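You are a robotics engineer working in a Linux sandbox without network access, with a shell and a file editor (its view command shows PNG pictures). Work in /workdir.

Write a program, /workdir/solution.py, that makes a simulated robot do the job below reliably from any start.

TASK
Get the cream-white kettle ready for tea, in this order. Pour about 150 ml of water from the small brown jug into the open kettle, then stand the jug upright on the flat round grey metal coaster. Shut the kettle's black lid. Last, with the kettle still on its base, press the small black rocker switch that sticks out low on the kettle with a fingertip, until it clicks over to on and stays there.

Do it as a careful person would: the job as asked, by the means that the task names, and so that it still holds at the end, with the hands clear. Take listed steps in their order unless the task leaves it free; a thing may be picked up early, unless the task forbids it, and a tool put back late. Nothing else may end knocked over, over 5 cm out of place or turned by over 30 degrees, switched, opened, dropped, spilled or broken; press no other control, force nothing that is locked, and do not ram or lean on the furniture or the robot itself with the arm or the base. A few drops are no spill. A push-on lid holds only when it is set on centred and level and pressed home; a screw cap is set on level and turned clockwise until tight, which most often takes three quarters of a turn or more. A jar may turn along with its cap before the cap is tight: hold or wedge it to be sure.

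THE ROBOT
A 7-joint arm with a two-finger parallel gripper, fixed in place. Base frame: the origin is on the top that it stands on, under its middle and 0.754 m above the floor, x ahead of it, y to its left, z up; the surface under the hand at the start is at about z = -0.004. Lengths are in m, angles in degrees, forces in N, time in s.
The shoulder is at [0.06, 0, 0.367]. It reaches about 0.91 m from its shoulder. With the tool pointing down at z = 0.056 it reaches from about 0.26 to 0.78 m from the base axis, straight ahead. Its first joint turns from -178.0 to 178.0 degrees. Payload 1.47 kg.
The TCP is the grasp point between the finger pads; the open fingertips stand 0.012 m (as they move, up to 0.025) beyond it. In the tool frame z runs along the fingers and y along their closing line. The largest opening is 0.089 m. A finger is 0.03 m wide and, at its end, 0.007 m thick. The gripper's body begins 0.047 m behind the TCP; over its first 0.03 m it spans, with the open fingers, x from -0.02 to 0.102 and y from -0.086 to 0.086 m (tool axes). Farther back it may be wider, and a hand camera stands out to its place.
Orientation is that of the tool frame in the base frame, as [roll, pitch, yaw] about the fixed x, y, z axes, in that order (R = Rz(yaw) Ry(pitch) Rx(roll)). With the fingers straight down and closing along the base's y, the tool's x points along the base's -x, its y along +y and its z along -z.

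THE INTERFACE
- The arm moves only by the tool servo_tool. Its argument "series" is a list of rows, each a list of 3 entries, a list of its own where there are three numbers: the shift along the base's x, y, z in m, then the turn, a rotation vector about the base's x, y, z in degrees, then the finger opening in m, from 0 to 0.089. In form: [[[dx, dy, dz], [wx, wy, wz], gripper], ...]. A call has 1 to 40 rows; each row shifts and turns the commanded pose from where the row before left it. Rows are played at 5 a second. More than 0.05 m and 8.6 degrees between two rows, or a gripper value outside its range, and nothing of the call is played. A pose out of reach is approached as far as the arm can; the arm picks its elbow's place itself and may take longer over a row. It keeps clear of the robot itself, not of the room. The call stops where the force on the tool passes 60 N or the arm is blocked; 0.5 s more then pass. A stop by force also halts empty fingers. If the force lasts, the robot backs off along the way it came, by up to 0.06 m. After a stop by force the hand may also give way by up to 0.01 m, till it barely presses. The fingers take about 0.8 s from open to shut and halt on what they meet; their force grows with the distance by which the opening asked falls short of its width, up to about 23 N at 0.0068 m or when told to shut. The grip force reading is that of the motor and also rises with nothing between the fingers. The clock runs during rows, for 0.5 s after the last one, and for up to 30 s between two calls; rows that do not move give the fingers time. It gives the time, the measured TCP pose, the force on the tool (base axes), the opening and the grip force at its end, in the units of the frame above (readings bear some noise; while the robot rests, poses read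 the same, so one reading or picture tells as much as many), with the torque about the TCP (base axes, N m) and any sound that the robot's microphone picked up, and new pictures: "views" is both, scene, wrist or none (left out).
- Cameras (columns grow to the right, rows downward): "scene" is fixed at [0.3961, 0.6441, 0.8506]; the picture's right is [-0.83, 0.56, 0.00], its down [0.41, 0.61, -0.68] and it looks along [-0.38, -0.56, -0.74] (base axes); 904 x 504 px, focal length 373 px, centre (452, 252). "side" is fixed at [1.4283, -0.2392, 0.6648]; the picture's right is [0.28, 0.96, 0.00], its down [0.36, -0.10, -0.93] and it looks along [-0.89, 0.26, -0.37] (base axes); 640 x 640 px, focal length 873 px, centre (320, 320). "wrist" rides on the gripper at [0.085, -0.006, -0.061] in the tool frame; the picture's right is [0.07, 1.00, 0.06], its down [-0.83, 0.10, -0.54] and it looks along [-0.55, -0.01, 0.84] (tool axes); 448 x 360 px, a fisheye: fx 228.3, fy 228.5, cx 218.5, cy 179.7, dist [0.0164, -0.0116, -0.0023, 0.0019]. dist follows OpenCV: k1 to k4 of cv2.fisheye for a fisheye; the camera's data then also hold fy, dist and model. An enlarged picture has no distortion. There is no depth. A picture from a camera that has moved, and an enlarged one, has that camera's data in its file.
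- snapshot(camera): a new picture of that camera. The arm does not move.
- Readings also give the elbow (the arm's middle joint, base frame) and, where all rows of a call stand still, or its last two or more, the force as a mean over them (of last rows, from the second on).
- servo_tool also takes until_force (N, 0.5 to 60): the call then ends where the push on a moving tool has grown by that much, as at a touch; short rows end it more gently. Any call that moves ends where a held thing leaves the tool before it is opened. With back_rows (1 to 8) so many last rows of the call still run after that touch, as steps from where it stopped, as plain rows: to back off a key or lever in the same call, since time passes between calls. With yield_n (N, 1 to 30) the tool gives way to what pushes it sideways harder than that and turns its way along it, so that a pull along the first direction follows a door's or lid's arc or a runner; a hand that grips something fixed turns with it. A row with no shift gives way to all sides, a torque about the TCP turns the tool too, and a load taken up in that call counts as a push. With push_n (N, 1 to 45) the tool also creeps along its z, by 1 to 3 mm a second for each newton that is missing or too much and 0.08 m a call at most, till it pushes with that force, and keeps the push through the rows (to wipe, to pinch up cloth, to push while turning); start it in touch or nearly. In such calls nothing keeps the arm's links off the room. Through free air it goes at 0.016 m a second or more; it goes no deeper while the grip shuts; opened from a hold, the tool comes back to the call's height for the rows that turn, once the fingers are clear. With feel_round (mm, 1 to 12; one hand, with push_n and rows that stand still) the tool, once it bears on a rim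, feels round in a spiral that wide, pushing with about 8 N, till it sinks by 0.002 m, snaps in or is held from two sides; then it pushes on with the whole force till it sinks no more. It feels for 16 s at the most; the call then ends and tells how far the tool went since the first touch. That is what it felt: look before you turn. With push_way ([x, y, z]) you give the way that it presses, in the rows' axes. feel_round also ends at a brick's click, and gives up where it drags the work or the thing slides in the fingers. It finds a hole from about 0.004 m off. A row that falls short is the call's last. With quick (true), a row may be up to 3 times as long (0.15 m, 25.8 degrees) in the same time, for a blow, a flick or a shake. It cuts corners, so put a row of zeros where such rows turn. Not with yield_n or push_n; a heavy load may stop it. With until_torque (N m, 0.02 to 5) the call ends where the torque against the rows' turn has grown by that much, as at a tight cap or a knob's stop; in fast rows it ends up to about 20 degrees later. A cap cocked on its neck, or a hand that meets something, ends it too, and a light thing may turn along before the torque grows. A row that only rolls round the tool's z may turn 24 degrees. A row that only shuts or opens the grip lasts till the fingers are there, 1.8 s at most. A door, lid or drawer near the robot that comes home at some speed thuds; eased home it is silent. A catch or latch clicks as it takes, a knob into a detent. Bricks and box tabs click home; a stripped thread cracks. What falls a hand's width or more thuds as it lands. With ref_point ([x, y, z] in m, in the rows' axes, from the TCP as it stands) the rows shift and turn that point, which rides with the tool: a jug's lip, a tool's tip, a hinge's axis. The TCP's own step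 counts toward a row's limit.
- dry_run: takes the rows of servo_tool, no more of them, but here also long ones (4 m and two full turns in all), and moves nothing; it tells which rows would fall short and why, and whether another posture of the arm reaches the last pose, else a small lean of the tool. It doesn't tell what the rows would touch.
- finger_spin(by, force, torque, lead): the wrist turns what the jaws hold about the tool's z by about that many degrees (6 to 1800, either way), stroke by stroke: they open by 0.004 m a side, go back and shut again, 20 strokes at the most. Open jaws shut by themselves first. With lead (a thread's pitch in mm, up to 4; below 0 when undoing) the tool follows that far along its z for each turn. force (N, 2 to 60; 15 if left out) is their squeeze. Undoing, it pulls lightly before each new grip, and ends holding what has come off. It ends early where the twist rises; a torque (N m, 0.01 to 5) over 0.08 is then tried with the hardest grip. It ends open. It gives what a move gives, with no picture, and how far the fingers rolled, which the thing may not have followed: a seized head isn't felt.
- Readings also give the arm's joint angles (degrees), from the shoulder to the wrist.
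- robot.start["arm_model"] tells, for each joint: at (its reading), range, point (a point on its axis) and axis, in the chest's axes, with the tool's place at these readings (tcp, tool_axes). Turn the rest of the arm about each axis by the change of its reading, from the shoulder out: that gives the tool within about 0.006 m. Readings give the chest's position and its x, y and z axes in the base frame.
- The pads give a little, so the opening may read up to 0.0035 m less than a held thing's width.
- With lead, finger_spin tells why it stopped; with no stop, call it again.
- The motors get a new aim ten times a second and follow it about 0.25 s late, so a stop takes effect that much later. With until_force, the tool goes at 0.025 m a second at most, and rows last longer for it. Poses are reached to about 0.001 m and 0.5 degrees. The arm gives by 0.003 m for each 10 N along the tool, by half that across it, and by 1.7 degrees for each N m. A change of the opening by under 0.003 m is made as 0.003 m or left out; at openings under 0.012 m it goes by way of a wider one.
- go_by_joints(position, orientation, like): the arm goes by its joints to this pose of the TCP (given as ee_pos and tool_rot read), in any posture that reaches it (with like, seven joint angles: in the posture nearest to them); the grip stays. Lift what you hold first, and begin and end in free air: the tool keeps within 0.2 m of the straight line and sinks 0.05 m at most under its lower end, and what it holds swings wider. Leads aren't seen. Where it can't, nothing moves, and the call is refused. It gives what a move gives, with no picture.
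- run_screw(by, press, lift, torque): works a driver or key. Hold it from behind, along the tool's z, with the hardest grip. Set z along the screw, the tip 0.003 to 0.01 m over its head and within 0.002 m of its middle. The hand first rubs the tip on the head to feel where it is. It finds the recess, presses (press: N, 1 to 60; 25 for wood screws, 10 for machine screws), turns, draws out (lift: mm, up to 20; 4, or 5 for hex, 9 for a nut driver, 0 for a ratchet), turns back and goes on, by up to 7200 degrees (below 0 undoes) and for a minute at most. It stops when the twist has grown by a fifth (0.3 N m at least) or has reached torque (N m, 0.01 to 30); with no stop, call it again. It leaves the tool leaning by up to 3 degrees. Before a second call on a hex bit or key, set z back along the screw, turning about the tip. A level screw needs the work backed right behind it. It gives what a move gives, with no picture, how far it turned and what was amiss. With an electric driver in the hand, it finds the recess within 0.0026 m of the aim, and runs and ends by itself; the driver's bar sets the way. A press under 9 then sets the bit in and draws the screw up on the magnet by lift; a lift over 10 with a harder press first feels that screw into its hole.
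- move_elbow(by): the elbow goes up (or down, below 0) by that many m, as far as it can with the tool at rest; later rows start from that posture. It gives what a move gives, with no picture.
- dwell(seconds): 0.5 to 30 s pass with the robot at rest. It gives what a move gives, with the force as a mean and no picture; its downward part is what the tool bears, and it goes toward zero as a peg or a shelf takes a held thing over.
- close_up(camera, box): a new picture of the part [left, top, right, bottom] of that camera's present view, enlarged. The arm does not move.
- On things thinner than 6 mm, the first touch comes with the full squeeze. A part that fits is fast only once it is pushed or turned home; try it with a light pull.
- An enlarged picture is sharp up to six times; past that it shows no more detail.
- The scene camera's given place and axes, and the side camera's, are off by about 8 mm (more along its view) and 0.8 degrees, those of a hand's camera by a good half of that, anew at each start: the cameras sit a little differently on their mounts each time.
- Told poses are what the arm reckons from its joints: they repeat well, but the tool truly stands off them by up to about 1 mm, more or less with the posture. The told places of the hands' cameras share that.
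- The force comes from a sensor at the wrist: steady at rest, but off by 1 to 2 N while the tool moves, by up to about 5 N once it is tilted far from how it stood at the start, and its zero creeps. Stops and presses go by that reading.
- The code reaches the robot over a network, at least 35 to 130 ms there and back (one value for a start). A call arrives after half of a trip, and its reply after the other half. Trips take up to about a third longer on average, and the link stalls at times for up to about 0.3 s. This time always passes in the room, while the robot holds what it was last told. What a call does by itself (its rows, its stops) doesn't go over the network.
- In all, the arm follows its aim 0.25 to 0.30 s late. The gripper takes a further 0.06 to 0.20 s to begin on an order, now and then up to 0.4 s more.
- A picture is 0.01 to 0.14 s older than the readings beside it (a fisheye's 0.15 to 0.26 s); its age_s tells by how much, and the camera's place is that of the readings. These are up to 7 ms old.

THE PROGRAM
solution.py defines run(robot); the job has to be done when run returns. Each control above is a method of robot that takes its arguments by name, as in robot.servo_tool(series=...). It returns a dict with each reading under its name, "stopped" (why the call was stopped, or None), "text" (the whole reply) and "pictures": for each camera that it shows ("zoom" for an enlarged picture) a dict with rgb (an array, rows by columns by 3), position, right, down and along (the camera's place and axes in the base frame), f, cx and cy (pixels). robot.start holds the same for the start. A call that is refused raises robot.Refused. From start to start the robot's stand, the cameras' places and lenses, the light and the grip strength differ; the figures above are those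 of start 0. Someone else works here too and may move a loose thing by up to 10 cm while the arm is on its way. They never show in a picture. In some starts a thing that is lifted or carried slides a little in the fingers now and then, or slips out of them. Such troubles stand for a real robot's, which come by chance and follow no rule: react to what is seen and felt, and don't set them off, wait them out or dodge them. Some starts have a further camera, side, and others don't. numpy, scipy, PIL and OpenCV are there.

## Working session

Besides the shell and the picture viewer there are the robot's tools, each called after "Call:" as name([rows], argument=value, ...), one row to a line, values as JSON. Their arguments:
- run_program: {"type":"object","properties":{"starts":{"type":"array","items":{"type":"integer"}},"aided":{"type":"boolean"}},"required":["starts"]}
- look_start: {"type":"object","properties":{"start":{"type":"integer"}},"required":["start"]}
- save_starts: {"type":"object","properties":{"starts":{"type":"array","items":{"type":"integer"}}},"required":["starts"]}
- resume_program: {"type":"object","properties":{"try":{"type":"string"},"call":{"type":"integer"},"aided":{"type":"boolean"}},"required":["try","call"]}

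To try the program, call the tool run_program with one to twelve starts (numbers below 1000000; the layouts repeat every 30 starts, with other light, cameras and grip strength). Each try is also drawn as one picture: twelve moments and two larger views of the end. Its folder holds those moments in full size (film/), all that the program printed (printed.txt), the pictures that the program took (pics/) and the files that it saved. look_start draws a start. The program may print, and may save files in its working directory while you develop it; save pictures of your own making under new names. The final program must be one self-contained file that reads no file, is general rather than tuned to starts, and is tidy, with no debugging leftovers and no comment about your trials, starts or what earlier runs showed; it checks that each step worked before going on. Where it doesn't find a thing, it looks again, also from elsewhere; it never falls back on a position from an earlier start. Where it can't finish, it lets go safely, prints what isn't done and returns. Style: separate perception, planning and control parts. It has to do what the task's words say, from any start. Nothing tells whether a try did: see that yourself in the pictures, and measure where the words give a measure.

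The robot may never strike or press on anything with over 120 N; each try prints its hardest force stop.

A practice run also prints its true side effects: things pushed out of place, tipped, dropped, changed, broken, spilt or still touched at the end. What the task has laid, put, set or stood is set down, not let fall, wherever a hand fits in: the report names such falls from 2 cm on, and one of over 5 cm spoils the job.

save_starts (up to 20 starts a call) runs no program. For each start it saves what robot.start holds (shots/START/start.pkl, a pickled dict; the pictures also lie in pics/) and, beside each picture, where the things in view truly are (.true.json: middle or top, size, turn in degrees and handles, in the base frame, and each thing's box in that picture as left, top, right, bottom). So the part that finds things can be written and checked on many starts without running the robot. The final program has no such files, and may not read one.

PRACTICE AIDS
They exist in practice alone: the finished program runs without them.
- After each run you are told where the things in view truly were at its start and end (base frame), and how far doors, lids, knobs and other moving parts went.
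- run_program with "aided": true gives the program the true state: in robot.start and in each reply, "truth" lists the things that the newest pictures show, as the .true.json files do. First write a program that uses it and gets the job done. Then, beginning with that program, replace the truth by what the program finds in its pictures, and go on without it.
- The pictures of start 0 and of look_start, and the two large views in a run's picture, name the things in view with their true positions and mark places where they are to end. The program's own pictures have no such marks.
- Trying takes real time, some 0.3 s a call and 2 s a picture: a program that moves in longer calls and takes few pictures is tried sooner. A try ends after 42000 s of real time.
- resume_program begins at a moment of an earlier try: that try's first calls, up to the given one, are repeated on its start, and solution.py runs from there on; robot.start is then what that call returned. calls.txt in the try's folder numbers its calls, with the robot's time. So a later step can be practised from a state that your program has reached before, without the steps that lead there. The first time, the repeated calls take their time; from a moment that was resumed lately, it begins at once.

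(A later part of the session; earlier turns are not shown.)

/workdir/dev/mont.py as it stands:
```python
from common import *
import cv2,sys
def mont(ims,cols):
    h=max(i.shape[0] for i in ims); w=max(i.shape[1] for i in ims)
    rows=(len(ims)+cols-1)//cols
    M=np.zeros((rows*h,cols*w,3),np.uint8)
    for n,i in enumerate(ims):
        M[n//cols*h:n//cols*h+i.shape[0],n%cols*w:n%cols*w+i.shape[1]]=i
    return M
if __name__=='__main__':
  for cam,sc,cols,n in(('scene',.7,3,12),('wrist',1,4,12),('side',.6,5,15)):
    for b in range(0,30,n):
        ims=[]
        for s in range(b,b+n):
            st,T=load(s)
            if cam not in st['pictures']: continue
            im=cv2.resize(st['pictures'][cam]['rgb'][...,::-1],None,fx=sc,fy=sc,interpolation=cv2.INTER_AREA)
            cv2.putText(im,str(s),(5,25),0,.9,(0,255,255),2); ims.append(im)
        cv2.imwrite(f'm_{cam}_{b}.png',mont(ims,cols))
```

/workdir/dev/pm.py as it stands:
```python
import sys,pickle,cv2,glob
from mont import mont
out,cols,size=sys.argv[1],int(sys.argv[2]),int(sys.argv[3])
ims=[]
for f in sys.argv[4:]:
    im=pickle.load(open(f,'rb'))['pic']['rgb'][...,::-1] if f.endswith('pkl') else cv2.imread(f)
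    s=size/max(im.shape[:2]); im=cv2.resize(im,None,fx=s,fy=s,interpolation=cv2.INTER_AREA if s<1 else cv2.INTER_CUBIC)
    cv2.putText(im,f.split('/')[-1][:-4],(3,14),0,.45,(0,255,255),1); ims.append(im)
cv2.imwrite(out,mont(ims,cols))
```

View /workdir/runs/009_start0/film.png

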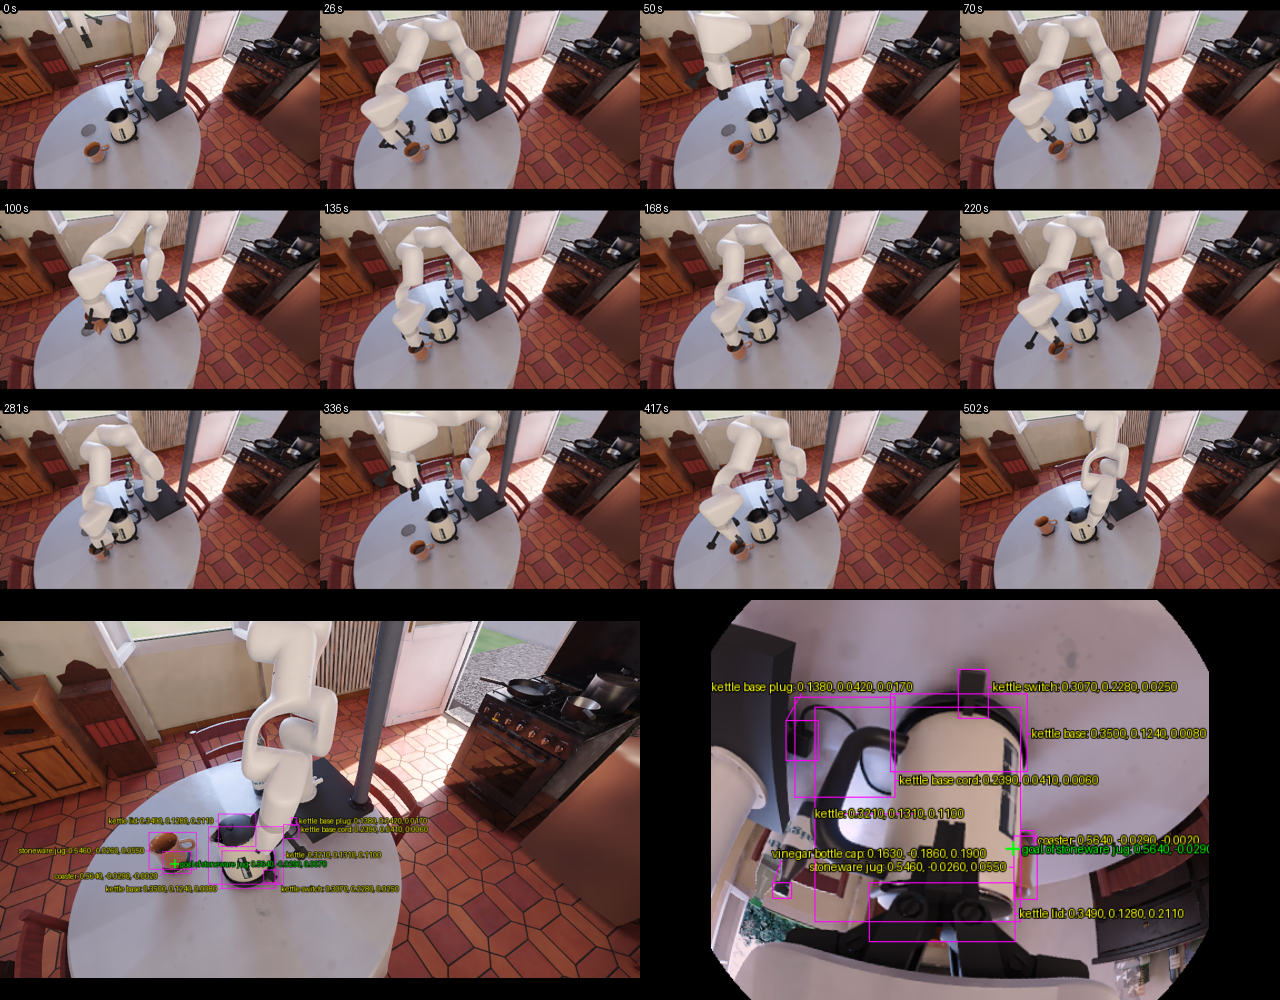

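```bash
cd /workdir && cut -c1-175 runs/009_start26/dev.txt | grep -v "travel\|  pic" | head -170
```

```text
   0.0    servo 1  [0.254, -0.2961, 0.5117] [-62 -22   4 108   2  94 122] [0.1, -0.1, 0.0] 0.0887   [1s]
   1.3    go_by 0  [0.2548, 0.0291, 0.4662] [  8 -69   0 144   0  89   0] [-0.3, -0.1, 0.3] 0.0887   [5s]
   4.4    servo 3  [0.255, 0.0288, 0.4664] [  9 -69   0 144   0  89   0] [0.0, -0.2, -0.2] 0.0887   [2s]
   6.8 find_kettles  [0.91, 0.94, 0.99, 1.53] (0.2)
   6.8    servo 10  [0.2721, -0.1786, 0.4178] [-13 -43 -18 136 -12  86  14] [0.1, 0.2, 0.0] 0.0887   [4s]
  10.8 kettle_likeness 0.7676 [] (0.0)
  10.8 kettle_likeness 0.7676 [] (0.0)
  10.8 study_kettle True kettle [1.8 6.6] -4.0 table 1.0 size 0.000 z 0.0 mount [0. 0. 0.] [0. 0. 0.] (0.1)
  10.8 sight_coaster share 1.00 r 49.8 [] (0.0)
  10.8    servo 10  [0.4902, -0.0946, 0.3755] [  2  -7 -13 116  -2  71   1] [-0.2, 0.2, -0.1] 0.0887   [4s]
  14.8 sight_coaster share 1.00 r 49.4 [] (0.0)
  14.8 sight_jug_rim share 0.94 r 44.1 [] (0.0)
  14.8    servo 14  [0.3307, 0.0447, 0.191] [ 12 -25  -3 166  -2  39   1] [-0.6, -0.1, 0.3] 0.0887   [6s]
  19.5 sight_jug_rim share 0.79 r 46.0 [] (0.0)
  19.5    servo 14  [0.3664, -0.0659, 0.1854] [  42  -15  -66  150    7   48 -126] [0.1, -0.2, -0.3] 0.0887   [6s]
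  24.2 sight_jug_rim share 0.83 r 44.6 [] (0.0)
  24.2    servo 5  [0.3523, 0.0218, 0.2044] [ 29 -26 -27 161 -16  43 -82] [0.1, -0.1, -0.3] 0.0887   [3s]
  27.0 sight_jug_rim share 0.96 r 44.6 [] (0.0)
  27.0 study_jug True re jug [-0.7  0.6] 0.5 kettle [1.8 6.6] -4.0 coaster [0.7 0.9] table -0.7 size 0.994 z -1.7 mount [ 2.6  3.8 -0. ] [ 0.1  0.3 -0.2] (0.1)
  27.0 survey None re jug [-0.7  0.6] 0.5 kettle [1.8 6.6] -4.0 coaster [0.7 0.9] table -0.7 size 0.994 z -1.7 mount [ 2.6  3.8 -0. ] [ 0.1  0.3 -0.2] (1.0)
  27.0 water_level 0.0507 [] (0.0)
  27.0 water_level 0.0502 [] (0.0)
  27.0 water_level 0.0527 [] (0.0)
  27.0 water_in_jug 252.1119 [] (0.1)
  27.0 tilt_that_leaves 74.5815 [] (0.0)
  27.0    servo 2  [0.3529, 0.0216, 0.2058] [ 29 -26 -27 161 -16  43 -82] [-0.2, -0.1, -0.4] 0.0699   [2s]
  28.6    servo 6  [0.2999, 0.0127, 0.1583] [ 27 -30 -32 173 -27  36 -99] [-0.1, -0.3, -0.1] 0.0699   [3s]
  31.6 sight_jug_rim share 0.79 r 44.9 [] (0.0)
  31.6    servo 3  [0.3001, 0.0122, 0.138] [  28  -23  -34  174  -27   28 -100] [0.0, -0.1, 0.4] 0.0699   [2s]
  32.9    servo 12 5 [0.3003, 0.0125, 0.0786] [  46    1  -40  174   11    6 -126] [0.0, -0.6, 0.2] 0.0699   [4s]
  35.9    servo 2  [0.3003, 0.012, 0.0785] [  46    1  -40  174   10    6 -125] [-0.5, -1.0, 5.2] 0.0492   [4s]
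  38.9 fit_held_jug [ 0.  58.7 79.8] lean -0.3 [1.0, 0.138] (0.0)
  38.9    servo 5  [0.3002, 0.0119, 0.0982] [  38   -8  -43  174  -23   14 -103] [-0.2, 0.0, -4.2] 0.0492   [4s]
  41.7 fit_held_jug [ 0.  59.  79.6] lean -0.5 [0.983, 0.145] (0.0)
  41.7 pick_up_jug None re jug [0.6 0.3] -0.5 kettle [1.8 6.6] -4.0 coaster [0.6 1.3] table -0.7 size 0.988 z -1.7 mount [2. 4. 2.] [ 0.1  0.3 -0.3] (0.1)
  41.7    servo 37  [0.2077, -0.0716, 0.3155] [ -5 -73 -15 165 -14  88 -48] [-0.2, 0.6, -3.9] 0.0492   [19s]
  50.9 fit_held_jug [ 0.  58.8 80. ] lean -0.3 [1.0, 0.211] (0.0)
  50.9 kettle_likeness 0.5843 [] (0.0)
  50.9    servo 13  [0.2114, -0.0759, 0.3458] [  6 -34 -38 141  -2 104 -60] [-0.2, -0.2, -4.3] 0.0492   [9s]
  55.3 fit_held_jug [ 0.  58.9 79.5] lean -0.5 [0.867, 0.26] (0.0)
  55.3    servo 27  [0.2093, -0.0762, 0.3443] [  8 -35 -40 141  -2 104 -59] [-0.5, -0.3, -2.7] 0.0492   [219s]
  61.4    servo 13  [0.2092, -0.0731, 0.3155] [ -3 -73 -16 165 -16  88 -47] [-0.1, 0.5, -3.0] 0.0492   [12s]
  65.7 fit_held_jug [ 0.  59.1 79.4] lean -0.6 [0.967, 0.212] (0.0)
  65.7    servo 37  [0.2989, 0.0138, 0.0985] [ 41  -9 -47 174 -27  14 -99] [-0.1, 0.1, -2.6] 0.0481   [21s]
  73.8    servo 2  [0.2998, 0.0118, 0.09] [  44   -5  -49  174  -23   10 -103] [0.0, -0.1, -2.7] 0.0481   [4s]
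  74.9    servo 12 3.5 [0.3, 0.0122, 0.079] [  53    1  -49  174    3    6 -119] [-0.5, -0.2, -2.9] 0.0481  stopped in row 8: the force on the tool changed by as much as was a
  77.0    servo 2  [0.3006, 0.0112, 0.0789] [  53    1  -48  174    4    6 -120] [-0.2, 0.1, 0.4] 0.0695   [8s]
  78.5    servo 6  [0.3001, 0.0115, 0.1588] [ 36 -33 -43 172 -37  39 -93] [-0.4, -0.1, 0.2] 0.0695   [4s]
  80.4    servo 18  [0.3322, 0.0389, 0.1958] [ 20 -27 -14 166  -9  41   7] [-0.4, 0.0, -0.2] 0.0695   [8s]
  85.7 sight_jug_rim share 0.83 r 44.0 [] (0.0)
  85.7    servo 14  [0.3624, -0.0723, 0.1869] [  52  -31  -79  150  -14   50 -110] [0.0, -0.2, 0.2] 0.0695   [7s]
  90.4 sight_jug_rim share 0.85 r 44.1 [] (0.0)
  90.4    servo 5  [0.3511, 0.019, 0.2061] [ 39 -30 -38 161 -26  45 -75] [-0.2, -0.3, 0.0] 0.0695   [3s]
  93.2 sight_jug_rim share 0.94 r 44.1 [] (0.0)
  93.2 study_jug True re jug [-0.4  0.2] 0.0 kettle [1.8 6.6] -4.0 coaster [0.6 1.3] table -0.5 size 0.988 z -1.5 mount [2.1 3.9 1.6] [ 0.1  0.3 -0.3] (0.2)
  93.2 water_level 0.0275 [] (0.0)
  93.2 water_level 0.0275 [] (0.0)
  93.2 water_level 0.0280 [] (0.0)
  93.2 water_in_jug 108.4655 [] (0.1)
  93.2    servo 7  [0.2992, 0.0075, 0.1588] [ 37 -34 -46 172 -39  40 -94] [-0.7, -0.1, 0.1] 0.0695   [4s]
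  96.6 sight_jug_rim share 0.82 r 44.2 [] (0.0)
  96.6    servo 3  [0.2986, 0.0091, 0.1382] [ 39 -27 -48 173 -40  32 -93] [-0.2, -0.3, -0.1] 0.0695   [3s]
  97.9    servo 12 5 [0.298, 0.0091, 0.0784] [  68    2  -60  174   16    5 -130] [-0.5, 0.4, 0.3] 0.0695   [7s]
 100.9    servo 2  [0.2984, 0.0091, 0.0783] [  66    2  -58  174   19    5 -132] [0.2, -0.3, 2.0] 0.0496   [6s]
 103.9 fit_held_jug [ 0.  58.9 80. ] lean -0.5 [0.983, 0.133] (0.0)
 103.9    servo 5  [0.2982, 0.0088, 0.0983] [ 51 -11 -61 173 -38  15 -94] [-0.4, -0.1, -3.1] 0.0496   [5s]
 106.7 fit_held_jug [ 0.  58.9 79.8] lean -0.4 [0.983, 0.135] (0.0)
 106.7 pick_up_jug None re jug [ 0.8 -1.1] -1.5 kettle [1.8 6.6] -4.0 coaster [0.6 1.4] table -0.7 size 0.987 z -1.7 mount [1.9 4.  2.2] [ 0.1  0.3 -0.3] (0.1)
 106.7    servo 39  [0.4414, -0.1296, 0.1024] [ 100  -29 -124  140  -48   32 -106] [-0.6, -0.6, -2.9] 0.0496   [31s]
 116.4 fit_held_jug [ 0.  59.  79.7] lean -0.5 [0.967, 0.127] (0.0)
 116.4 coaster_shows True [0.967, -0.001, 0.111] (0.0)
 116.4    servo 2  [0.4414, -0.1305, 0.0941] [ 102  -30 -126  139  -50   32 -104] [-0.3, 0.0, -2.9] 0.0496   [4s]
 117.5    servo 13 3.5 [0.4411, -0.1297, 0.0822] [ 104  -32 -129  139  -52   31 -102] [-0.3, -0.2, -2.7] 0.0496  stopped in row 9: the force on the tool changed by as much as 
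 119.8    servo 2  [0.4411, -0.1299, 0.0822] [ 104  -32 -129  139  -53   31 -102] [0.1, -0.4, -0.3] 0.0699   [4s]
 121.2    servo 6  [0.4416, -0.1301, 0.1616] [  84  -21 -105  141  -34   39 -116] [-0.7, 0.2, -0.2] 0.0699   [5s]
 124.0 sight_jug_rim share 0.85 r 43.8 [] (0.0)
 124.0 stand_jug_on_coaster None re jug [-1.   0.3] -1.5 kettle [1.8 6.6] -4.0 coaster [0.6 1.4] table -0.7 size 0.987 z -1.7 mount [1.9 4.  2.2] [ 0.1  0.3 -0.3] (0.2)
 124.0    servo 30  [0.2752, -0.1784, 0.4175] [ -7 -44 -22 136 -15  86  17] [-0.3, 0.1, 0.8] 0.0699   [16s]
 131.9 kettle_likeness 0.7838 [] (0.0)
 131.9 kettle_likeness 0.7838 [] (0.0)
 131.9 study_kettle True re jug [-1.   0.3] -1.5 kettle [2.6 1.3] -4.6 coaster [0.6 1.4] table -0.7 size 0.987 z -1.7 mount [1.9 4.  2.2] [ 0.1  0.3 -0.3] (0.1)
 131.9    servo 2  [0.2756, -0.1786, 0.4172] [ -7 -44 -22 135 -15  86  17] [-0.1, -0.1, 0.5] 0.0   [4s]
 133.8    servo 13  [0.1824, -0.2435, 0.3722] [  7 -68 -43 141 -39  97 -58] [-0.5, 0.0, 0.1] 0.0   [7s]
 137.2    servo 14 6 [0.1824, -0.2438, 0.3022] [  5 -70 -51 150 -47  90 -57] [-0.2, -0.1, 0.3] 0.0   [7s]
 140.6    servo 34 12 [0.2752, -0.1667, 0.2864] [ 18 -58 -48 154 -40  77 -40] [-0.3, 0.1, 0.3] 0.0   [19s]
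 148.1    servo 22 9.8 [0.2761, -0.1658, 0.2664] [ 18 -57 -50 156 -42  74 -40] [-0.7, -0.2, 1.1] 0.0 click stopped in row 15: the force on the tool changed by as much as was a
 151.6    servo 4  [0.2754, -0.1659, 0.316] [ 18 -58 -43 150 -36  81 -41] [-0.5, -0.2, -0.2] 0.0   [3s]
 153.0 shut_lid None re jug [-1.   0.3] -1.5 kettle [2.6 1.3] -4.6 coaster [0.6 1.4] table -0.7 size 0.987 z -1.7 mount [1.9 4.  2.2] [ 0.1  0.3 -0.3] (0.1)
 153.0 press_switch TROUBLE the arm has no clear way there
 153.0    servo 7  [0.2757, -0.1667, 0.4164] [ 21 -56 -35 135 -28  95 -43] [-0.7, 0.0, -0.2] 0.0   [5s]
 155.6 free_hand None [] (0.0)
 155.6    servo 10  [0.3871, -0.0758, 0.4642] [ 12 -43 -16 134 -15  73  14] [-0.6, -0.3, 0.5] 0.0   [5s]
 159.3 find_kettles  [0.71, 0.73, 0.88, 1.81] (0.2)
 159.3    servo 8  [0.2771, -0.1838, 0.416] [ -2 -44 -26 135 -18  87  21] [-0.4, -0.5, 0.2] 0.0   [4s]
 162.9 kettle_likeness 0.8450 [] (0.0)
 162.9 kettle_likeness 0.8450 [] (0.0)
 162.9 study_kettle True re jug [-1.   0.3] -1.5 kettle [0.7 3. ] 0.4 coaster [0.6 1.4] table -0.7 size 0.987 z -1.7 mount [1.9 4.  2.2] [ 0.1  0.3 -0.3] (0.1)
 162.9 sight_coaster share 0.74 r 52.6 [] (0.0)
 162.9    servo 10  [0.5066, -0.103, 0.3767] [ 15  -4 -27 113  -2  70   1] [0.0, -0.2, 0.4] 0.0   [5s]
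 167.0 sight_coaster share 0.67 r 47.7 [] (0.0)
 167.0 sight_jug_rim share 0.94 r 44.4 [] (0.0)
 167.0    servo 9  [0.4717, -0.0953, 0.1966] [ 13   3 -26 137   2  40  -1] [-0.2, -0.2, 0.2] 0.0   [6s]
 170.9 sight_jug_rim share 0.76 r 45.1 [] (0.0)
 170.9    servo 14  [0.4646, -0.2078, 0.188] [  -8   18  -30  121   35   59 -137] [-0.7, -0.4, 0.2] 0.0   [8s]
 175.5 sight_jug_rim share 0.83 r 44.9 [] (0.0)
 175.5    servo 5  [0.486, -0.1192, 0.2071] [ 11   6 -27 132   4  43 -95] [-0.2, -0.2, 0.0] 0.0   [4s]
 178.4 sight_jug_rim share 0.89 r 45.0 [] (0.0)
 178.4 study_jug True re jug [-0.7  0.2] -0.5 kettle [0.7 3. ] 0.4 coaster [3.  1.4] table 1.0 size 1.002 z 0.0 mount [2.6 3.8 0. ] [ 0.1  0.3 -0.2] (0.2)
 178.4 survey None re jug [-0.7  0.2] -0.5 kettle [0.7 3. ] 0.4 coaster [3.  1.4] table 1.0 size 1.002 z 0.0 mount [2.6 3.8 0. ] [ 0.1  0.3 -0.2] (0.8)
 178.4    servo 8  [0.4857, -0.1191, 0.46] [ 11  -8 -25 102  -3  84 -90] [-0.8, -0.3, -0.4] 0.0   [5s]
 181.5    go_by 0  [0.1372, -0.183, 0.4597] [-93 -24  -4 125  24 122 104] [0.0, -0.3, 0.4] 0.0   [12s]
 186.1    servo 12  [0.1368, -0.1829, 0.1187] [-92  14  -1 150  27  65  80] [-0.4, -0.3, 0.2] 0.0   [7s]
 190.2 kettle_likeness 0.5598 [] (0.0)
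 190.2    servo 10 6 [0.1491, -0.1651, 0.0786] [-90  20   0 152  32  56  76] [-0.3, -0.1, 0.0] 0.0   [5s]
 193.0    servo 9 10 [0.1488, -0.1647, 0.0627] [-90  24   1 151  34  54  74] [-0.3, 0.3, 3.1] 0.0   [5s]
 195.4    servo 2 10 [0.1489, -0.165, 0.0611] [-90  24   1 150  34  54  74] [-2.8, 1.3, 10.1] 0.0   [3s]
 196.4    servo 2 10 [0.1486, -0.1651, 0.0595] [-90  25   1 150  34  54  74] [-2.5, 1.6, 16.1] 0.0   [3s]
 197.4    servo 2 10 [0.1495, -0.1653, 0.0515] [-90  26   1 150  35  52  72] [0.3, -0.6, 2.5] 0.0 click  [3s]
 198.4    servo 5  [0.1367, -0.1822, 0.1186] [-90  13  -3 150  28  65  79] [-0.4, -0.3, 0.1] 0.0   [3s]
 201.1    servo 7  [0.1369, -0.1829, 0.2183] [-89  -6  -6 150  23  82  88] [-0.6, -0.3, 0.5] 0.0   [4s]
 203.2 press_switch None re jug [-0.7  0.2] -0.5 kettle [0.7 3. ] 0.4 coaster [3.  1.4] table 1.0 size 1.002 z 0.0 mount [2.6 3.8 0. ] [ 0.1  0.3 -0.2] (0.9)
```

```bash
cd /workdir && grep -h "fit_held\|water_in\|TROUBLE\|Grasp\|coaster_shows" runs/009_start0/dev.txt | tail -32 | cut -c1-150; python3 - <<'E'
import re
for d in ('009_start0','009_start26'):
    t0=0;acc=0;last=0;out=[]
    for l in open(f'/workdir/runs/{d}/dev.txt'):
        m=re.search(r'\[(\d+)s\]',l)
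        if m:
            t=float(l.split()[0]); acc+=int(m.group(1))
            if t-t0>20: out.append(f'{t:.0f}:{(acc-last)/(t-t0):.1f}'); t0=t; last=acc
    print(d,acc,out)
E
```

```text
 151.2 water_in_jug 145.8053 [] (0.1)
 156.6 travel Grasp(angle=60, radius=0.039, opening=0.04, width=0.011, side=-1) [] (1.4)
 166.3 fit_held_jug [ 0.  47.2 76.4] lean -6.3 [1.0, 0.297] (0.0)
 169.1 fit_held_jug [ 0.  47.3 76.3] lean -6.4 [1.0, 0.289] (0.0)
 182.3 fit_held_jug [ 0.  47.3 76.6] lean -6.3 [1.0, 0.271] (0.0)
 186.7 fit_held_jug [ 0.  47.5 76.3] lean -6.5 [1.0, 0.332] (0.0)
 197.2 fit_held_jug [ 0.  47.3 76.7] lean -6.4 [1.0, 0.27] (0.0)
 228.1 water_in_jug 126.8681 [] (0.1)
 231.8 travel Grasp(angle=0, radius=0.059, opening=0.07, width=0.0495, side=-1) [] (0.1)
 240.4 fit_held_jug [ 0.  59.9 79.7] lean -1.0 [0.983, 0.217] (0.0)
 243.7 fit_held_jug [ 0.  47.6 94.3] lean 7.5 [0.9, 0.217] (0.0)
 253.4 fit_held_jug [ 0.  46.6 94.4] lean 8.1 [0.933, 0.226] (0.0)
 257.9 fit_held_jug [ 0.  51.9 94. ] lean 4.8 [0.933, 0.285] (0.0)
 268.3 fit_held_jug [ 0.  65.9 89.8] lean -4.2 [0.917, 0.223] (0.0)
 294.5 water_in_jug 112.3719 [] (0.1)
 296.8 travel Grasp(angle=0, radius=0.059, opening=0.07, width=0.0495, side=-1) [] (0.1)
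 305.0 fit_held_jug [ 0.  59.  80.4] lean -0.4 [0.933, 0.211] (0.0)
 307.7 fit_held_jug [ 0.  59.4 80.2] lean -0.7 [0.967, 0.207] (0.0)
 317.1 fit_held_jug None [0.25, 0.087] (0.0)
 356.7 water_in_jug 112.9126 [] (0.1)
 364.1 travel Grasp(angle=0, radius=0.059, opening=0.07, width=0.0495, side=-1) [] (0.3)
 372.5 fit_held_jug [ 0.  59.8 79.6] lean -1.0 [0.95, 0.205] (0.0)
 375.2 fit_held_jug [ 0.  59.7 79.8] lean -0.9 [0.967, 0.199] (0.0)
 384.7 fit_held_jug [ 0.  60.3 83.4] lean -1.3 [0.9, 0.252] (0.0)
 389.1 fit_held_jug [ 0.  60.3 82.6] lean -1.3 [0.883, 0.294] (0.0)
 399.5 fit_held_jug [ 0.  66.2 85.5] lean -5.4 [0.933, 0.242] (0.0)
 425.7 water_in_jug 90.1235 [] (0.1)
 428.3 travel Grasp(angle=0, radius=0.059, opening=0.07, width=0.0495, side=-1) [] (0.1)
 436.9 fit_held_jug [ 0.  60.  79.6] lean -1.1 [0.983, 0.201] (0.0)
 439.8 fit_held_jug [ 0.  60.6 79.6] lean -1.6 [0.967, 0.193] (0.0)
 450.6 fit_held_jug [ 0.  60.1 79.6] lean -1.2 [0.983, 0.198] (0.0)
 450.6 coaster_shows True [1.0, -0.001, 0.183] (0.0)
009_start0 11871 ['24:1.5', '44:4.2', '68:1.7', '88:2.0', '109:14.7', '132:30.6', '153:35.4', '178:35.8', '206:38.3', '228:33.1', '253:36.8', '277:33.3', '298:31.3', '326:34.8', '349:34.3', '370:27.4', '395:34.6', '418:34.2', '440:34.8', '463:1.0', '485:1.9']
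009_start26 600 ['24:1.3', '51:1.8', '74:11.2', '97:1.9', '118:3.0', '141:2.7', '163:1.4', '186:1.8']
```

```bash
cd /workdir && ls -l --time-style=full-iso runs/009_start0/{start.pk,dev.txt,film.png} runs/009_start26/{start.pk,dev.txt,film.png} | cut -c30-; ls -ld --time-style=full-iso runs/00[678]* | cut -c30-; R=runs/009_start0; python3 dev/pm.py dev/v.png 4 400 $R/06*.pkl $R/07*.pkl $R/08*.pkl $R/09*.pkl $R/16*.pkl $R/19*.pkl $R/38*.pkl $R/44*.pkl $R/45*.pkl $R/55*.pkl $R/57*.pkl $R/64*.pkl; sed -n 220,300p $R/dev.txt | cut -c1-170
```

```text
066 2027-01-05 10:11:48.352342433 +0000 runs/009_start0/dev.txt
899 1970-01-01 00:00:00.000000000 +0000 runs/009_start0/film.png
806 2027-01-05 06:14:06.443886539 +0000 runs/009_start0/start.pk
056 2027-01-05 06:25:23.187748527 +0000 runs/009_start26/dev.txt
642 1970-01-01 00:00:00.000000000 +0000 runs/009_start26/film.png
676 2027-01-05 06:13:34.865741171 +0000 runs/009_start26/start.pk
 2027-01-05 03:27:02.775357435 +0000 runs/006_start12
 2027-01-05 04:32:23.039500718 +0000 runs/007_start0
 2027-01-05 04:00:15.667430274 +0000 runs/007_start1
 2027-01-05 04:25:43.619486119 +0000 runs/007_start11
 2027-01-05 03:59:44.991429153 +0000 runs/007_start2
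 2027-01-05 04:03:24.283437168 +0000 runs/007_start26
 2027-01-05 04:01:52.287433805 +0000 runs/007_start6
 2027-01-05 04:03:53.635438240 +0000 runs/007_start8
 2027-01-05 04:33:03.359502191 +0000 runs/007_start9
 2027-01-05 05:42:48.399655151 +0000 runs/008_start26
 264.0    servo 13  [0.378, 0.2405, 0.3198] [  0 -12  37 128   3  66  38] [-0.4, 0.6, -6.2] 0.0497   [125s]
 268.3   pic 38 check_hold
 268.3 fit_held_jug [ 0.  65.9 89.8] lean -4.2 [0.917, 0.223] (0.0)
 268.3    servo 39  [0.4712, 0.2052, 0.1083] [  6  24  20 128 -12  33 -50] [0.2, 0.8, -6.2] 0.0497   [336s]
 276.8 travel 174.5000 [] (0.2)
 276.8    servo 2  [0.4718, 0.2049, 0.1005] [  5  25  20 128 -12  32 -50] [0.2, 0.7, -5.9] 0.0497   [39s]
 277.8    servo 12 3.5 [0.4726, 0.205, 0.0891] [  6  27  19 128 -14  30 -49] [-0.5, 0.0, -4.0] 0.0493  stopped in row 8: the force on the tool changed by as much as was a
 280.0    servo 2  [0.4726, 0.205, 0.089] [  6  27  19 128 -14  30 -49] [0.2, 0.6, 0.0] 0.07   [57s]
 281.4    servo 6  [0.4719, 0.2049, 0.1694] [  3  15  23 128  -7  41 -54] [0.2, 0.8, -0.3] 0.07   [71s]
 283.2    servo 10  [0.5148, 0.1913, 0.1921] [  9  16  14 122  -5  43   3] [0.1, 0.6, -0.5] 0.07   [104s]
 285.9 travel [514.2 191.9 192.8] lean 0.0 [] (0.1)
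 286.9   pic 39 study_jug
 286.9 sight_jug_rim share 0.86 r 44.3 [] (0.0)
 286.9    servo 14  [0.5729, 0.0985, 0.1836] [ -23   29   29  108   10   54 -115] [0.7, 0.8, 0.2] 0.07   [138s]
 290.6 travel [572.5  98.  183.3] lean 21.1 [] (0.1)
 291.6   pic 40 study_jug
 291.6 sight_jug_rim share 0.85 r 44.3 [] (0.0)
 291.6    servo 5  [0.537, 0.1816, 0.2028] [ -4  19  26 117 -11  47 -84] [0.1, 0.5, 0.0] 0.07   [66s]
 293.4 travel [537.  181.2 202.7] lean 0.0 [] (0.0)
 294.5   pic 41 study_jug
 294.5 sight_jug_rim share 0.99 r 44.2 [] (0.0)
 294.5 study_jug True re jug [-0.6  0.9] 0.5 kettle [-0.3  0.3] 1.2 coaster [1.  0.3] table -1.3 size 0.991 z -5.3 mount [-0.4  8.  -2.5] [-0.5 -0.1 -0.8] (0.5)
 294.5 water_level 0.0280 [] (0.0)
 294.5 water_level 0.0275 [] (0.0)
 294.5 water_level 0.0290 [] (0.0)
 294.5 water_in_jug 112.3719 [] (0.1)
 294.5 tilt_that_leaves 76.8134 [] (0.0)
 294.5    servo 7  [0.4698, 0.2044, 0.1542] [  2  16  24 131 -11  36 -51] [0.4, 0.5, 0.0] 0.07   [79s]
 296.8 travel Grasp(angle=0, radius=0.059, opening=0.07, width=0.0495, side=-1) [] (0.1)
 297.8   pic 42 pick_up_jug
 297.8 sight_jug_rim share 0.82 r 44.2 [] (0.0)
 297.8    servo 3  [0.4713, 0.2062, 0.1353] [  4  19  22 130 -13  33 -48] [0.4, 0.6, 0.2] 0.07   [52s]
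 299.1    servo 13 5 [0.4716, 0.2064, 0.0753] [  7  28  18 130 -19  24 -44] [0.1, 0.7, 0.4] 0.07   [133s]
 302.4    servo 2  [0.4715, 0.206, 0.0751] [  7  28  18 130 -19  24 -44] [-0.5, 0.1, 1.3] 0.0497   [68s]
 305.0   pic 43 pick_up_jug
 305.0 fit_held_jug [ 0.  59.  80.4] lean -0.4 [0.933, 0.211] (0.0)
 305.0    servo 5  [0.4713, 0.2063, 0.0948] [  6  25  19 130 -17  27 -45] [0.4, 0.6, -6.2] 0.0497   [67s]
 307.7   pic 44 check_hold
 307.7 fit_held_jug [ 0.  59.4 80.2] lean -0.7 [0.967, 0.207] (0.0)
 307.7 pick_up_jug None re jug [-0.5  0.9] -0.5 kettle [-0.3  0.3] 1.2 coaster [0.9 0.3] table -1.4 size 0.990 z -5.4 mount [-0.5  8.  -2.3] [-0.5 -0.1 -0.8] (0.4)
 307.7    servo 38  [0.3767, 0.2389, 0.3129] [  0 -16  34 133  10  60  32] [0.3, 0.8, -6.1] 0.0508   [335s]
 316.1 travel -90 [] (0.2)
 317.1   pic 45 check_hold
 317.1 fit_held_jug None [0.25, 0.087] (0.0)
 317.1    servo 39  [0.4714, 0.2071, 0.0961] [  5  25  20 130 -19  27 -44] [0.2, 0.8, -2.2] 0.0508   [324s]
 325.7 travel 174.5000 [] (0.2)
 325.7    servo 40 3.5 [0.47, 0.2064, 0.0953] [  5  25  20 130 -19  28 -44] [0.1, 0.5, -5.5] 0.0504  stopped in row 3: the force on the tool changed by as much as was ask
 326.8    servo 2  [0.4707, 0.2068, 0.0954] [  5  25  20 130 -19  28 -44] [0.1, 0.1, 0.0] 0.0703   [59s]
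 328.2    servo 6  [0.4705, 0.2074, 0.176] [  1  13  26 130  -9  39 -51] [0.3, 0.9, 0.4] 0.0703   [74s]
 330.0    servo 7  [0.4707, 0.2069, 0.2758] [ -1   2  28 124  -1  55 -57] [0.0, 0.4, -0.1] 0.0703   [81s]
 332.0 free_hand None [] (0.3)
 332.0    servo 15  [0.4316, 0.1586, 0.4605] [-10 -31  25 125  16  68 -14] [1.2, 0.8, 0.1] 0.0703   [140s]
 335.6 travel [431.5 158.7 460.8] lean 6.2 [] (0.1)
 336.7   pic 46 find
 336.7 find_kettles  [0.63, 1.1, 1.2, 1.72] (0.3)
 336.7    servo 6  [0.3657, 0.1338, 0.4127] [ -8 -32  24 130  13  80 -13] [0.2, 0.7, -0.1] 0.0703   [71s]
 338.9 travel [365.8 133.9 412.6] lean 0.0 [] (0.1)
 340.0   pic 47 study_kettle
 340.0 kettle_likeness 0.8208 [] (0.0)
 340.0 kettle_likeness 0.8208 [] (0.0)
 340.0 study_kettle True re jug [2.7 1.2] 3.5 kettle [-0.2  0. ] 1.2 coaster [0.9 0.3] table -1.4 size 0.990 z -5.4 mount [-0.5  8.  -2.3] [-0.5 -0.1 -0.8] (0.2)
 340.0 sight_coaster share 1.00 r 49.3 [] (0.0)
 340.0    servo 11  [0.5692, -0.0284, 0.3731] [-20   7  18 101  -2  72   1] [0.2, 0.5, 0.5] 0.0703   [111s]
 343.2 travel [568.9 -28.7 372.6] lean 0.0 [] (0.1)
 344.2   pic 48 find_coaster
 344.2 sight_coaster share 1.00 r 49.3 [] (0.0)
 344.2 sight_jug_rim share 0.92 r 44.2 [] (0.0)
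 344.2    servo 14  [0.5086, 0.194, 0.1927] [ -7  17  31 123 -13  44   9] [-0.5, 0.7, -0.3] 0.0703   [137s]
 348.1 travel [509.  193.5 192.6] lean 0.0 [] (0.1)
 349.1   pic 49 study_jug
 349.1 sight_jug_rim share 0.88 r 44.4 [] (0.0)
 349.1    servo 14  [0.57, 0.0991, 0.183] [ -41   37   50  109   -6   54 -105] [1.2, 0.9, 0.2] 0.0703   [130s]
 352.8 travel [569.5  98.8 183.2] lean 21.0 [] (0.1)
 353.8   pic 50 study_jug
 353.8 sight_jug_rim share 0.86 r 44.2 [] (0.0)
 353.8    servo 5  [0.5335, 0.1817, 0.2026] [-21  22  45 118 -21  48 -77] [0.2, 0.6, 0.3] 0.0703   [65s]
 355.6 travel [533.7 181.9 202.6] lean 0.0 [] (0.0)
 356.7   pic 51 study_jug
 356.7 sight_jug_rim share 0.97 r 44.2 [] (0.0)
 356.7 study_jug True re jug [-0.8  1.9] 0.5 kettle [-0.2  0. ] 1.2 coaster [0.6 0.5] table -1.5 size 0.990 z -5.5 mount [-0.4  8.  -2.3] [-0.5 -0.1 -0.8] (0.7)
 356.7 survey None re jug [-0.8  1.9] 0.5 kettle [-0.2  0. ] 1.2 coaster [0.6 0.5] table -1.5 size 0.990 z -5.5 mount [-0.4  8.  -2.3] [-0.5 -0.1 -0.8] (1.8)
```

View /workdir/dev/v.png

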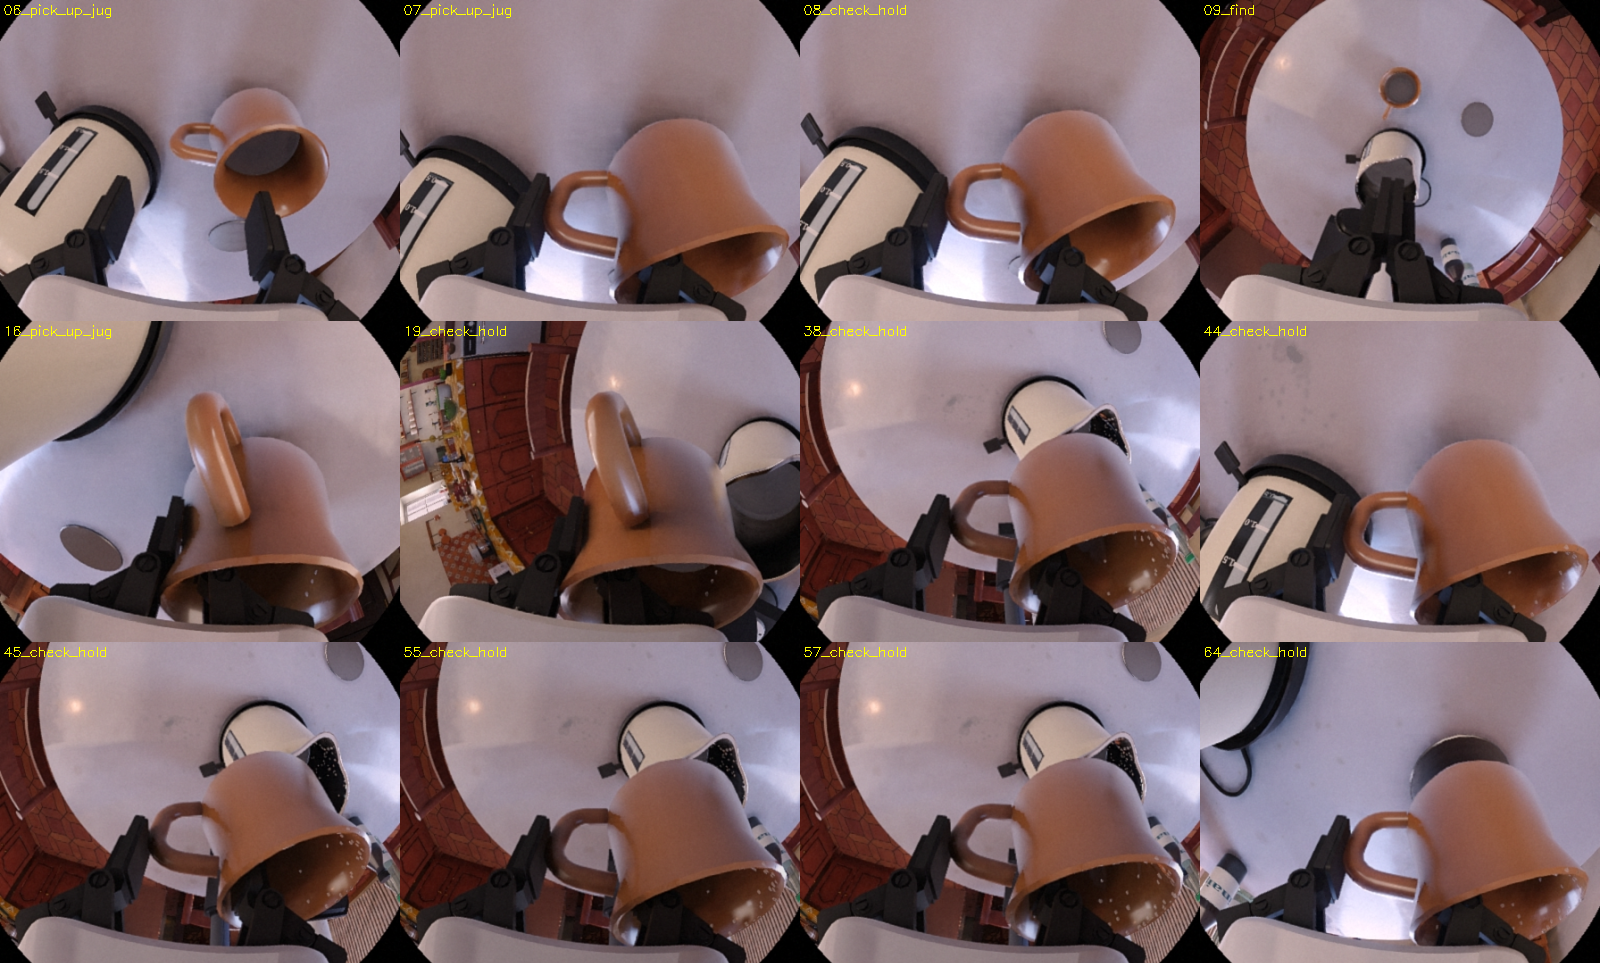

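```bash
cd /workdir && ls runs; for r in runs/00[1-5]*; do echo "== $r"; head -c 1500 $r/printed.txt; done | cut -c1-170 | head -90
```

```text
003_start12
004_start12
004_start2
004_start5
005_start12
005_start2
006_start12
007_start0
007_start1
007_start11
007_start2
007_start26
007_start6
007_start8
007_start9
008_start26
009_start0
009_start26
== runs/003_start12
['Refused', 'start']
dwell t 3.4 [0.3705, 0.0266, 0.5307] [180.0, 0.1, -179.8] F [0.0, 0.0, 0.0] T [0.0, 0.0, 0.0] w 0.0888 0.1 q [-81.1, -53.4, 39.9, 106.2, 34.7, 115.1, 141.7]
dwell t 6.0 [0.3705, 0.0267, 0.5307] [180.0, 0.1, -179.8] F [0.1, 0.1, 0.0] T [-0.01, 0.02, 0.0] w 0.0888 0.1 q [-81.1, -53.4, 39.9, 106.2, 34.7, 115.1, 141.7]
dwell t 8.6 [0.3705, 0.0267, 0.5307] [180.0, 0.1, -179.8] F [0.1, 0.1, 0.0] T [-0.01, 0.01, 0.0] w 0.0888 0.1 q [-81.1, -53.4, 39.9, 106.2, 34.7, 115.1, 141.7]
dwell t 11.2 [0.3705, 0.0267, 0.5307] [180.0, 0.1, -179.8] F [0.0, 0.0, 0.0] T [0.0, 0.0, 0.0] w 0.0888 0.0 q [-81.1, -53.4, 39.9, 106.2, 34.7, 115.1, 141.7]
clock: 11.2
ee_pos: [0.3705, 0.0267, 0.5307]
tool_rot: [180.0, 0.1, -179.8]
contact_force: [0.0, 0.0, 0.0]
mean force: [0.04, 0.03, 0.0]
ft_torque: [0.0, 0.0, 0.0]
gripper_width: 0.0888
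finger_force: 0.0
joint angles: [-81.1, -53.4, 39.9, 106.2, 34.7, 115.1, 141.7]
elbow: [0.0599, 0.2142, 0.5739]
chest position: [0.0, -0.0, 0.367]
chest axes: [[1.0, 0.0, 0.0], [0.0, 1.0, 0.0], [0.0, 0.0, 1.0]]
dict_keys(['stopped', 'text', 'clock', 'ee_pos', 'tool_rot', 'contact_force', 'mean force', 'ft_torque', 'gripper_width', 'finger_force', 'joint angles', 'elbow', 'chest 
 t 15.2 [0.5127, 0.1735, 0.3001] [179.9, -24.0, -179.9] F [0.1, -1.3, -0.2] T [0.18, 0.01, -0.08] w 0.0888 0.1 q [-110.6, -61.3, 90.8, 84.7, 54.4, 114.9, 162.6]
clock: 15.2
ee_pos: [0.5127, 0.1735, 0.3001]
tool_rot: [179.9, -24.0,== runs/004_start12
above t 3.4 [0.4928, 0.1639, 0.3759] [179.9, -15.7, 12.2] F [-0.3, 0.7, 0.3] T [-0.1, -0.03, -0.03] w 0.0888 0.1 q [20.1, -14.0, 1.6, 128.4, -3.0, 50.3, 11.2]
at t 11.1 [0.4919, 0.1629, 0.0762] [180.0, -16.0, 11.9] F [-0.3, 0.8, 0.4] T [-0.11, -0.02, -0.03] w 0.0396 0.1 q [25.7, 25.1, -7.1, 141.9, -17.3, -2.9, 25.2]
[-0.29, 0.7, 0.36]
shut t 15.7 [0.492, 0.163, 0.0766] [-180.0, -16.1, 11.9] F [-0.1, 0.8, 0.4] T [0.12, 0.01, 0.0] w 0.0119 24.6 q [25.8, 25.1, -7.2, 142.0, -17.3, -2.9, 25.2]
{'centre': [0.543, 0.174, 0.049], 'size': [0.135, 0.098, 0.111], 'yaw': -168.0, 'tilt': 0, 'foot_top_z': [-0.007, 0.104]}
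lift t 17.6 [0.4928, 0.1632, 0.0958] [180.0, -15.9, 11.9] F [-0.2, 1.0, -3.2] T [-0.13, 0.01, -0.03] w 0.0119 25.2 q [23.9, 21.3, -5.2, 142.5, -16.9, 0.5, 24.3]
{'centre': [0.543, 0.174, 0.058], 'size': [0.135, 0.098, 0.111], 'yaw': -168.0, 'tilt': 11, 'foot_top_z': [-0.009, 0.125]}
[-0.48, 0.8, -2.4] [-0.12, -0.03, -0.04]
[-0.49, 0.8, -2.43] [-0.12, -0.02, -0.04]
[-0.47, 0.82, -2.47] [-0.12, -0.02, -0.03]
[-0.4, 0.85, -2.42] [-0.11, -0.04, -0.03]
{'centre': [0.543, 0.174, 0.058], 'size': [0.135, 0.098, 0.111], 'yaw': -168.0, 'tilt': 11, 'foot_top_z': [-0.009, 0.125]}
down t 41.3 [0.4926, 0.1632, 0.0768] [180.0, -16.1, 11.9] F [-0.9, 1.3, 0.1] T [-0.02, 0.05, 0.04] w 0.0119 24.5 q [25.6, 25.1, -7.0, 141.9, -17.1, -2.9, 25.0]
== runs/004_start2
above t 3.5 [0.3537, -0.3112, 0.3739] [179.8, -15.9, -24.1] F [0.2, 0.0, 0.0] T [-0.01, 0.02, 0.0] w 0.0888 0.1 q [-49.1, -20.3, -0.4, 134.1, 8.2, 52.0, -29.6]
at t 10.1 [0.3542, -0.3113, 0.0745] [-179.9, -16.0, -24.1] F [-0.1, 0.2, 0.0] T [-0.04, -0.02, 0.0] w 0.04 0.1 q [-58.2, 23.2, 17.3, 143.6, 52.3, -1.8, -71.6]
[-0.1, 0.18, -0.03]
shut t 14.6 [0.354, -0.3113, 0.0747] [-179.9, -16.1, -24.1] F [-0.5, 0.4, 0.6] T [-0.29, 0.04, 0.0] w 0.012 27.3 q [-58.3, 23.2, 17.3, 143.7, 52.4, -1.9, -71.6]
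{'centre': [0.401, -0.332, 0.047], 'size': [0.135, 0.098, 0.111], 'yaw': 156.0, 'tilt': 0, 'foot_top_z': [-0.009, 0.102]}
lift t 16.2 [0.3541, -0.3113, 0.0938] [-179.9, -15.9, -24.1] F [-0.3, -0.3, -3.2] T [0.0, 0.04, -0.02] w 0.012 28.3 q [-52.4, 18.5, 10.7, 145.2, 48.2, 2.3, -66.5]
{'centre': [0.399, -0.331, 0.055], 'size': [0.135, 0.098, 0.111], 'yaw': 156.0, 'tilt': 10, 'foot_top_z': [-0.011, 0.122]}
[-0.66, 0.11, -2.57] [0.04, 0.04, 0.0]
[-0.68, 0.11, -2.54] [0.04, 0.04, 0.01]
[-0.67, 0.07, -2.51] [0.03, 0.04, 0.0]
[-0.71, -0.01, -2.53] [0.01, 0.03, -0.01]
{'centre': [0.399, -0.331, 0.055], 'size': [0.135, 0.098, 0.111], 'yaw': 156.0, 'tilt': 10, 'foot_top_z': [-0.011, 0.122]}
down t 39.1 [0.3543, -0.3111, 0.0749] [-179.9, -16.1, -24.1] F [0.2, -0.1, 0.8] T [0.07, 0.02, 0.0] w 0.012 27.9 q [-58.3, 23.2, 17.4, 143.7, 52.3, -1.9, -71.6]
== runs/004_start5
above t 4.5 [0.5036, 0.2642, 0.3822] [180.0, -15.8, -8.0] F [0.4, -0.1, -0.1] T [0.03, 0.07, 0.0] w 0.0888 0.0 q [43.6, -1.5, -8.6, 113.3, -13.1, 57.2, 49.0]
at t 11.5 [0.5033, 0.2645, 0.0814] [179.9, -15.8, -8.0] F [0.3, 0.1, 0.1] T [-0.01, 0.07, -0.01] w 0.0396 0.0 q [43.7, 30.5, -12.1, 127.3, -22.3, 11.9, 63.3]
[0.36, -0.08, 0.01]
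shut t 16.0 [0.5031, 0.2645, 0.0816] [179.8, -15.8, -8.0] F [-0.2, -0.2, 0.2] T [-0.14, 0.0, -0.03] w 0.012 28.1 q [43.7, 30.4, -12.1, 127.3, -22.3, 11.9, 63.3]
{'centre': [0.554, 0.255, 0.055], 'size': [0.135, 0.098, 0.111], 'yaw': 172.0, 'tilt': 0, 'foot_top_z': [-0.001, 0.11]}
lift t 17.8 [0.5031, 0.2639, 0.101] [179.9, -15.7, -8.0] F [0.5, -0.1, -2.6] T [0.04, 0.11, 0.01] w 0.012 27.6 q [43.0, 27.1, -11.2, 128.0, -21.7, 14.6, 61.9]
{'centre': [0.553, 0.255, 0.064], 'size': [0.135, 0.098, 0.111], 'yaw': 172.0, 'tilt': 11, 'foot_top_z': [-0.004, 0.131]}
[0.34, -0.07, -2.47] [0.04, 0.12, 0.0]
[0.62, -0.09, -2.61] [0.04, 0.11, 0.01]
[0.65, -0.09, -2.47] [0.05, 0.07, 0.01]
[0.63, -0.09, -2.47] [0.03, 0.08, 0.01]
{'centre': [0.553, 0.255, 0.064], 'size': [0.135, 0.098, 0.111], 'yaw': 172.0, 'tilt': 11, 'foot_top_z': [-0.004, 0.131]}
down t 40.7 [0.5029, 0.2636, 0.0824] [179.9, -16.0, -8.0] F [0.2, 0.2, -1.5] T [0.03, 0.08, 0.03] w 0.012 27.8 q [43.9, 30.2, -12.4, 127.6, -22.4, 11.7, 63.3]
== runs/005_start12
GRASP -55 0.098 0.0116 24.5 ([0.543, 0.174, 0.049], -168.0, 1)
 lift [-0.22 -0.17 -7.08] [ 0.2   0.1  -0.02] 0.0106 ([0.542, 0.175, 0.078], -168.0, 4)
 later ([0.542, 0.175, 0.078], -168.0, 4)
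 after ([0.544, 0.177, 0.049], -169.0, 0)
GRASP -55 0.088 0.0109 24.9 ([0.543, 0.177, 0.049], -168.0, 1)
 lift [ 0.06  0.1  -7.14] [ 0.18  0.18 -0.01] 0.0109 ([0.545, 0.176, 0.079], -168.0, 2)
 later ([0.545, 0.176, 0.079], -168.0, 2)
 after ([0.546, 0.177, 0.049], -169.0, 0)
GRASP -55 0.108 0.0116 25.1 ([0.547, 0.177, 0.049], -167.0, 1)
 lift [ 0.04  0.12 -7.09] [0.13 0.12 0.  ] 0.0083 ([0.541, 0.182, 0.074], -167.0, 9)
 later ([0.541, 0.182, 0.074], -167.0, 9)
 after ([0.544, 0.183, 0.049], -168.0, 0)
GRASP 0 0.086 0.0495 24.5 ([0.544, 0.183, 0.049], -169.0, 0)
 lift [-0.02 -0.09 -7.18] [-0.05  0.35 -0.01] 0.0495 ([0.543, 0.182, 0.079], -169.0, 0)
 later ([0.543, 0.182, 0.079], -169.0, 0)
 after ([0.545, 0.184, 0.049], -169.0, 0)
== runs/005_start2
GRASP -55 0.098 0.0116 27.1 ([0.402, -0.332, 0.047], 157.0, 1)
 lift [-0.19  0.06 -7.16] [ 0.21 -0.02  0.  ] 0.0104 ([0.401, -0.328, 0.072], 157.0, 5)
 later ([0.401, -0.328, 0.072], 157.0, 5)
 after ([0.404, -0.335, 0.047], 157.0, 0)
GRASP -55 0.088 0.0108 28.1 ([0.405, -0.335, 0.047], 158.0, 1)
 lift [-0.07  0.18 -7.01] [0.23 0.02 0.  ] 0.0108 ([0.404, -0.335, 0.076], 158.0, 1)
 later ([0.404, -0.335, 0.076], 158.0, 1)
 after ([0.406, -0.335, 0.047], 158.0, 0)
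```

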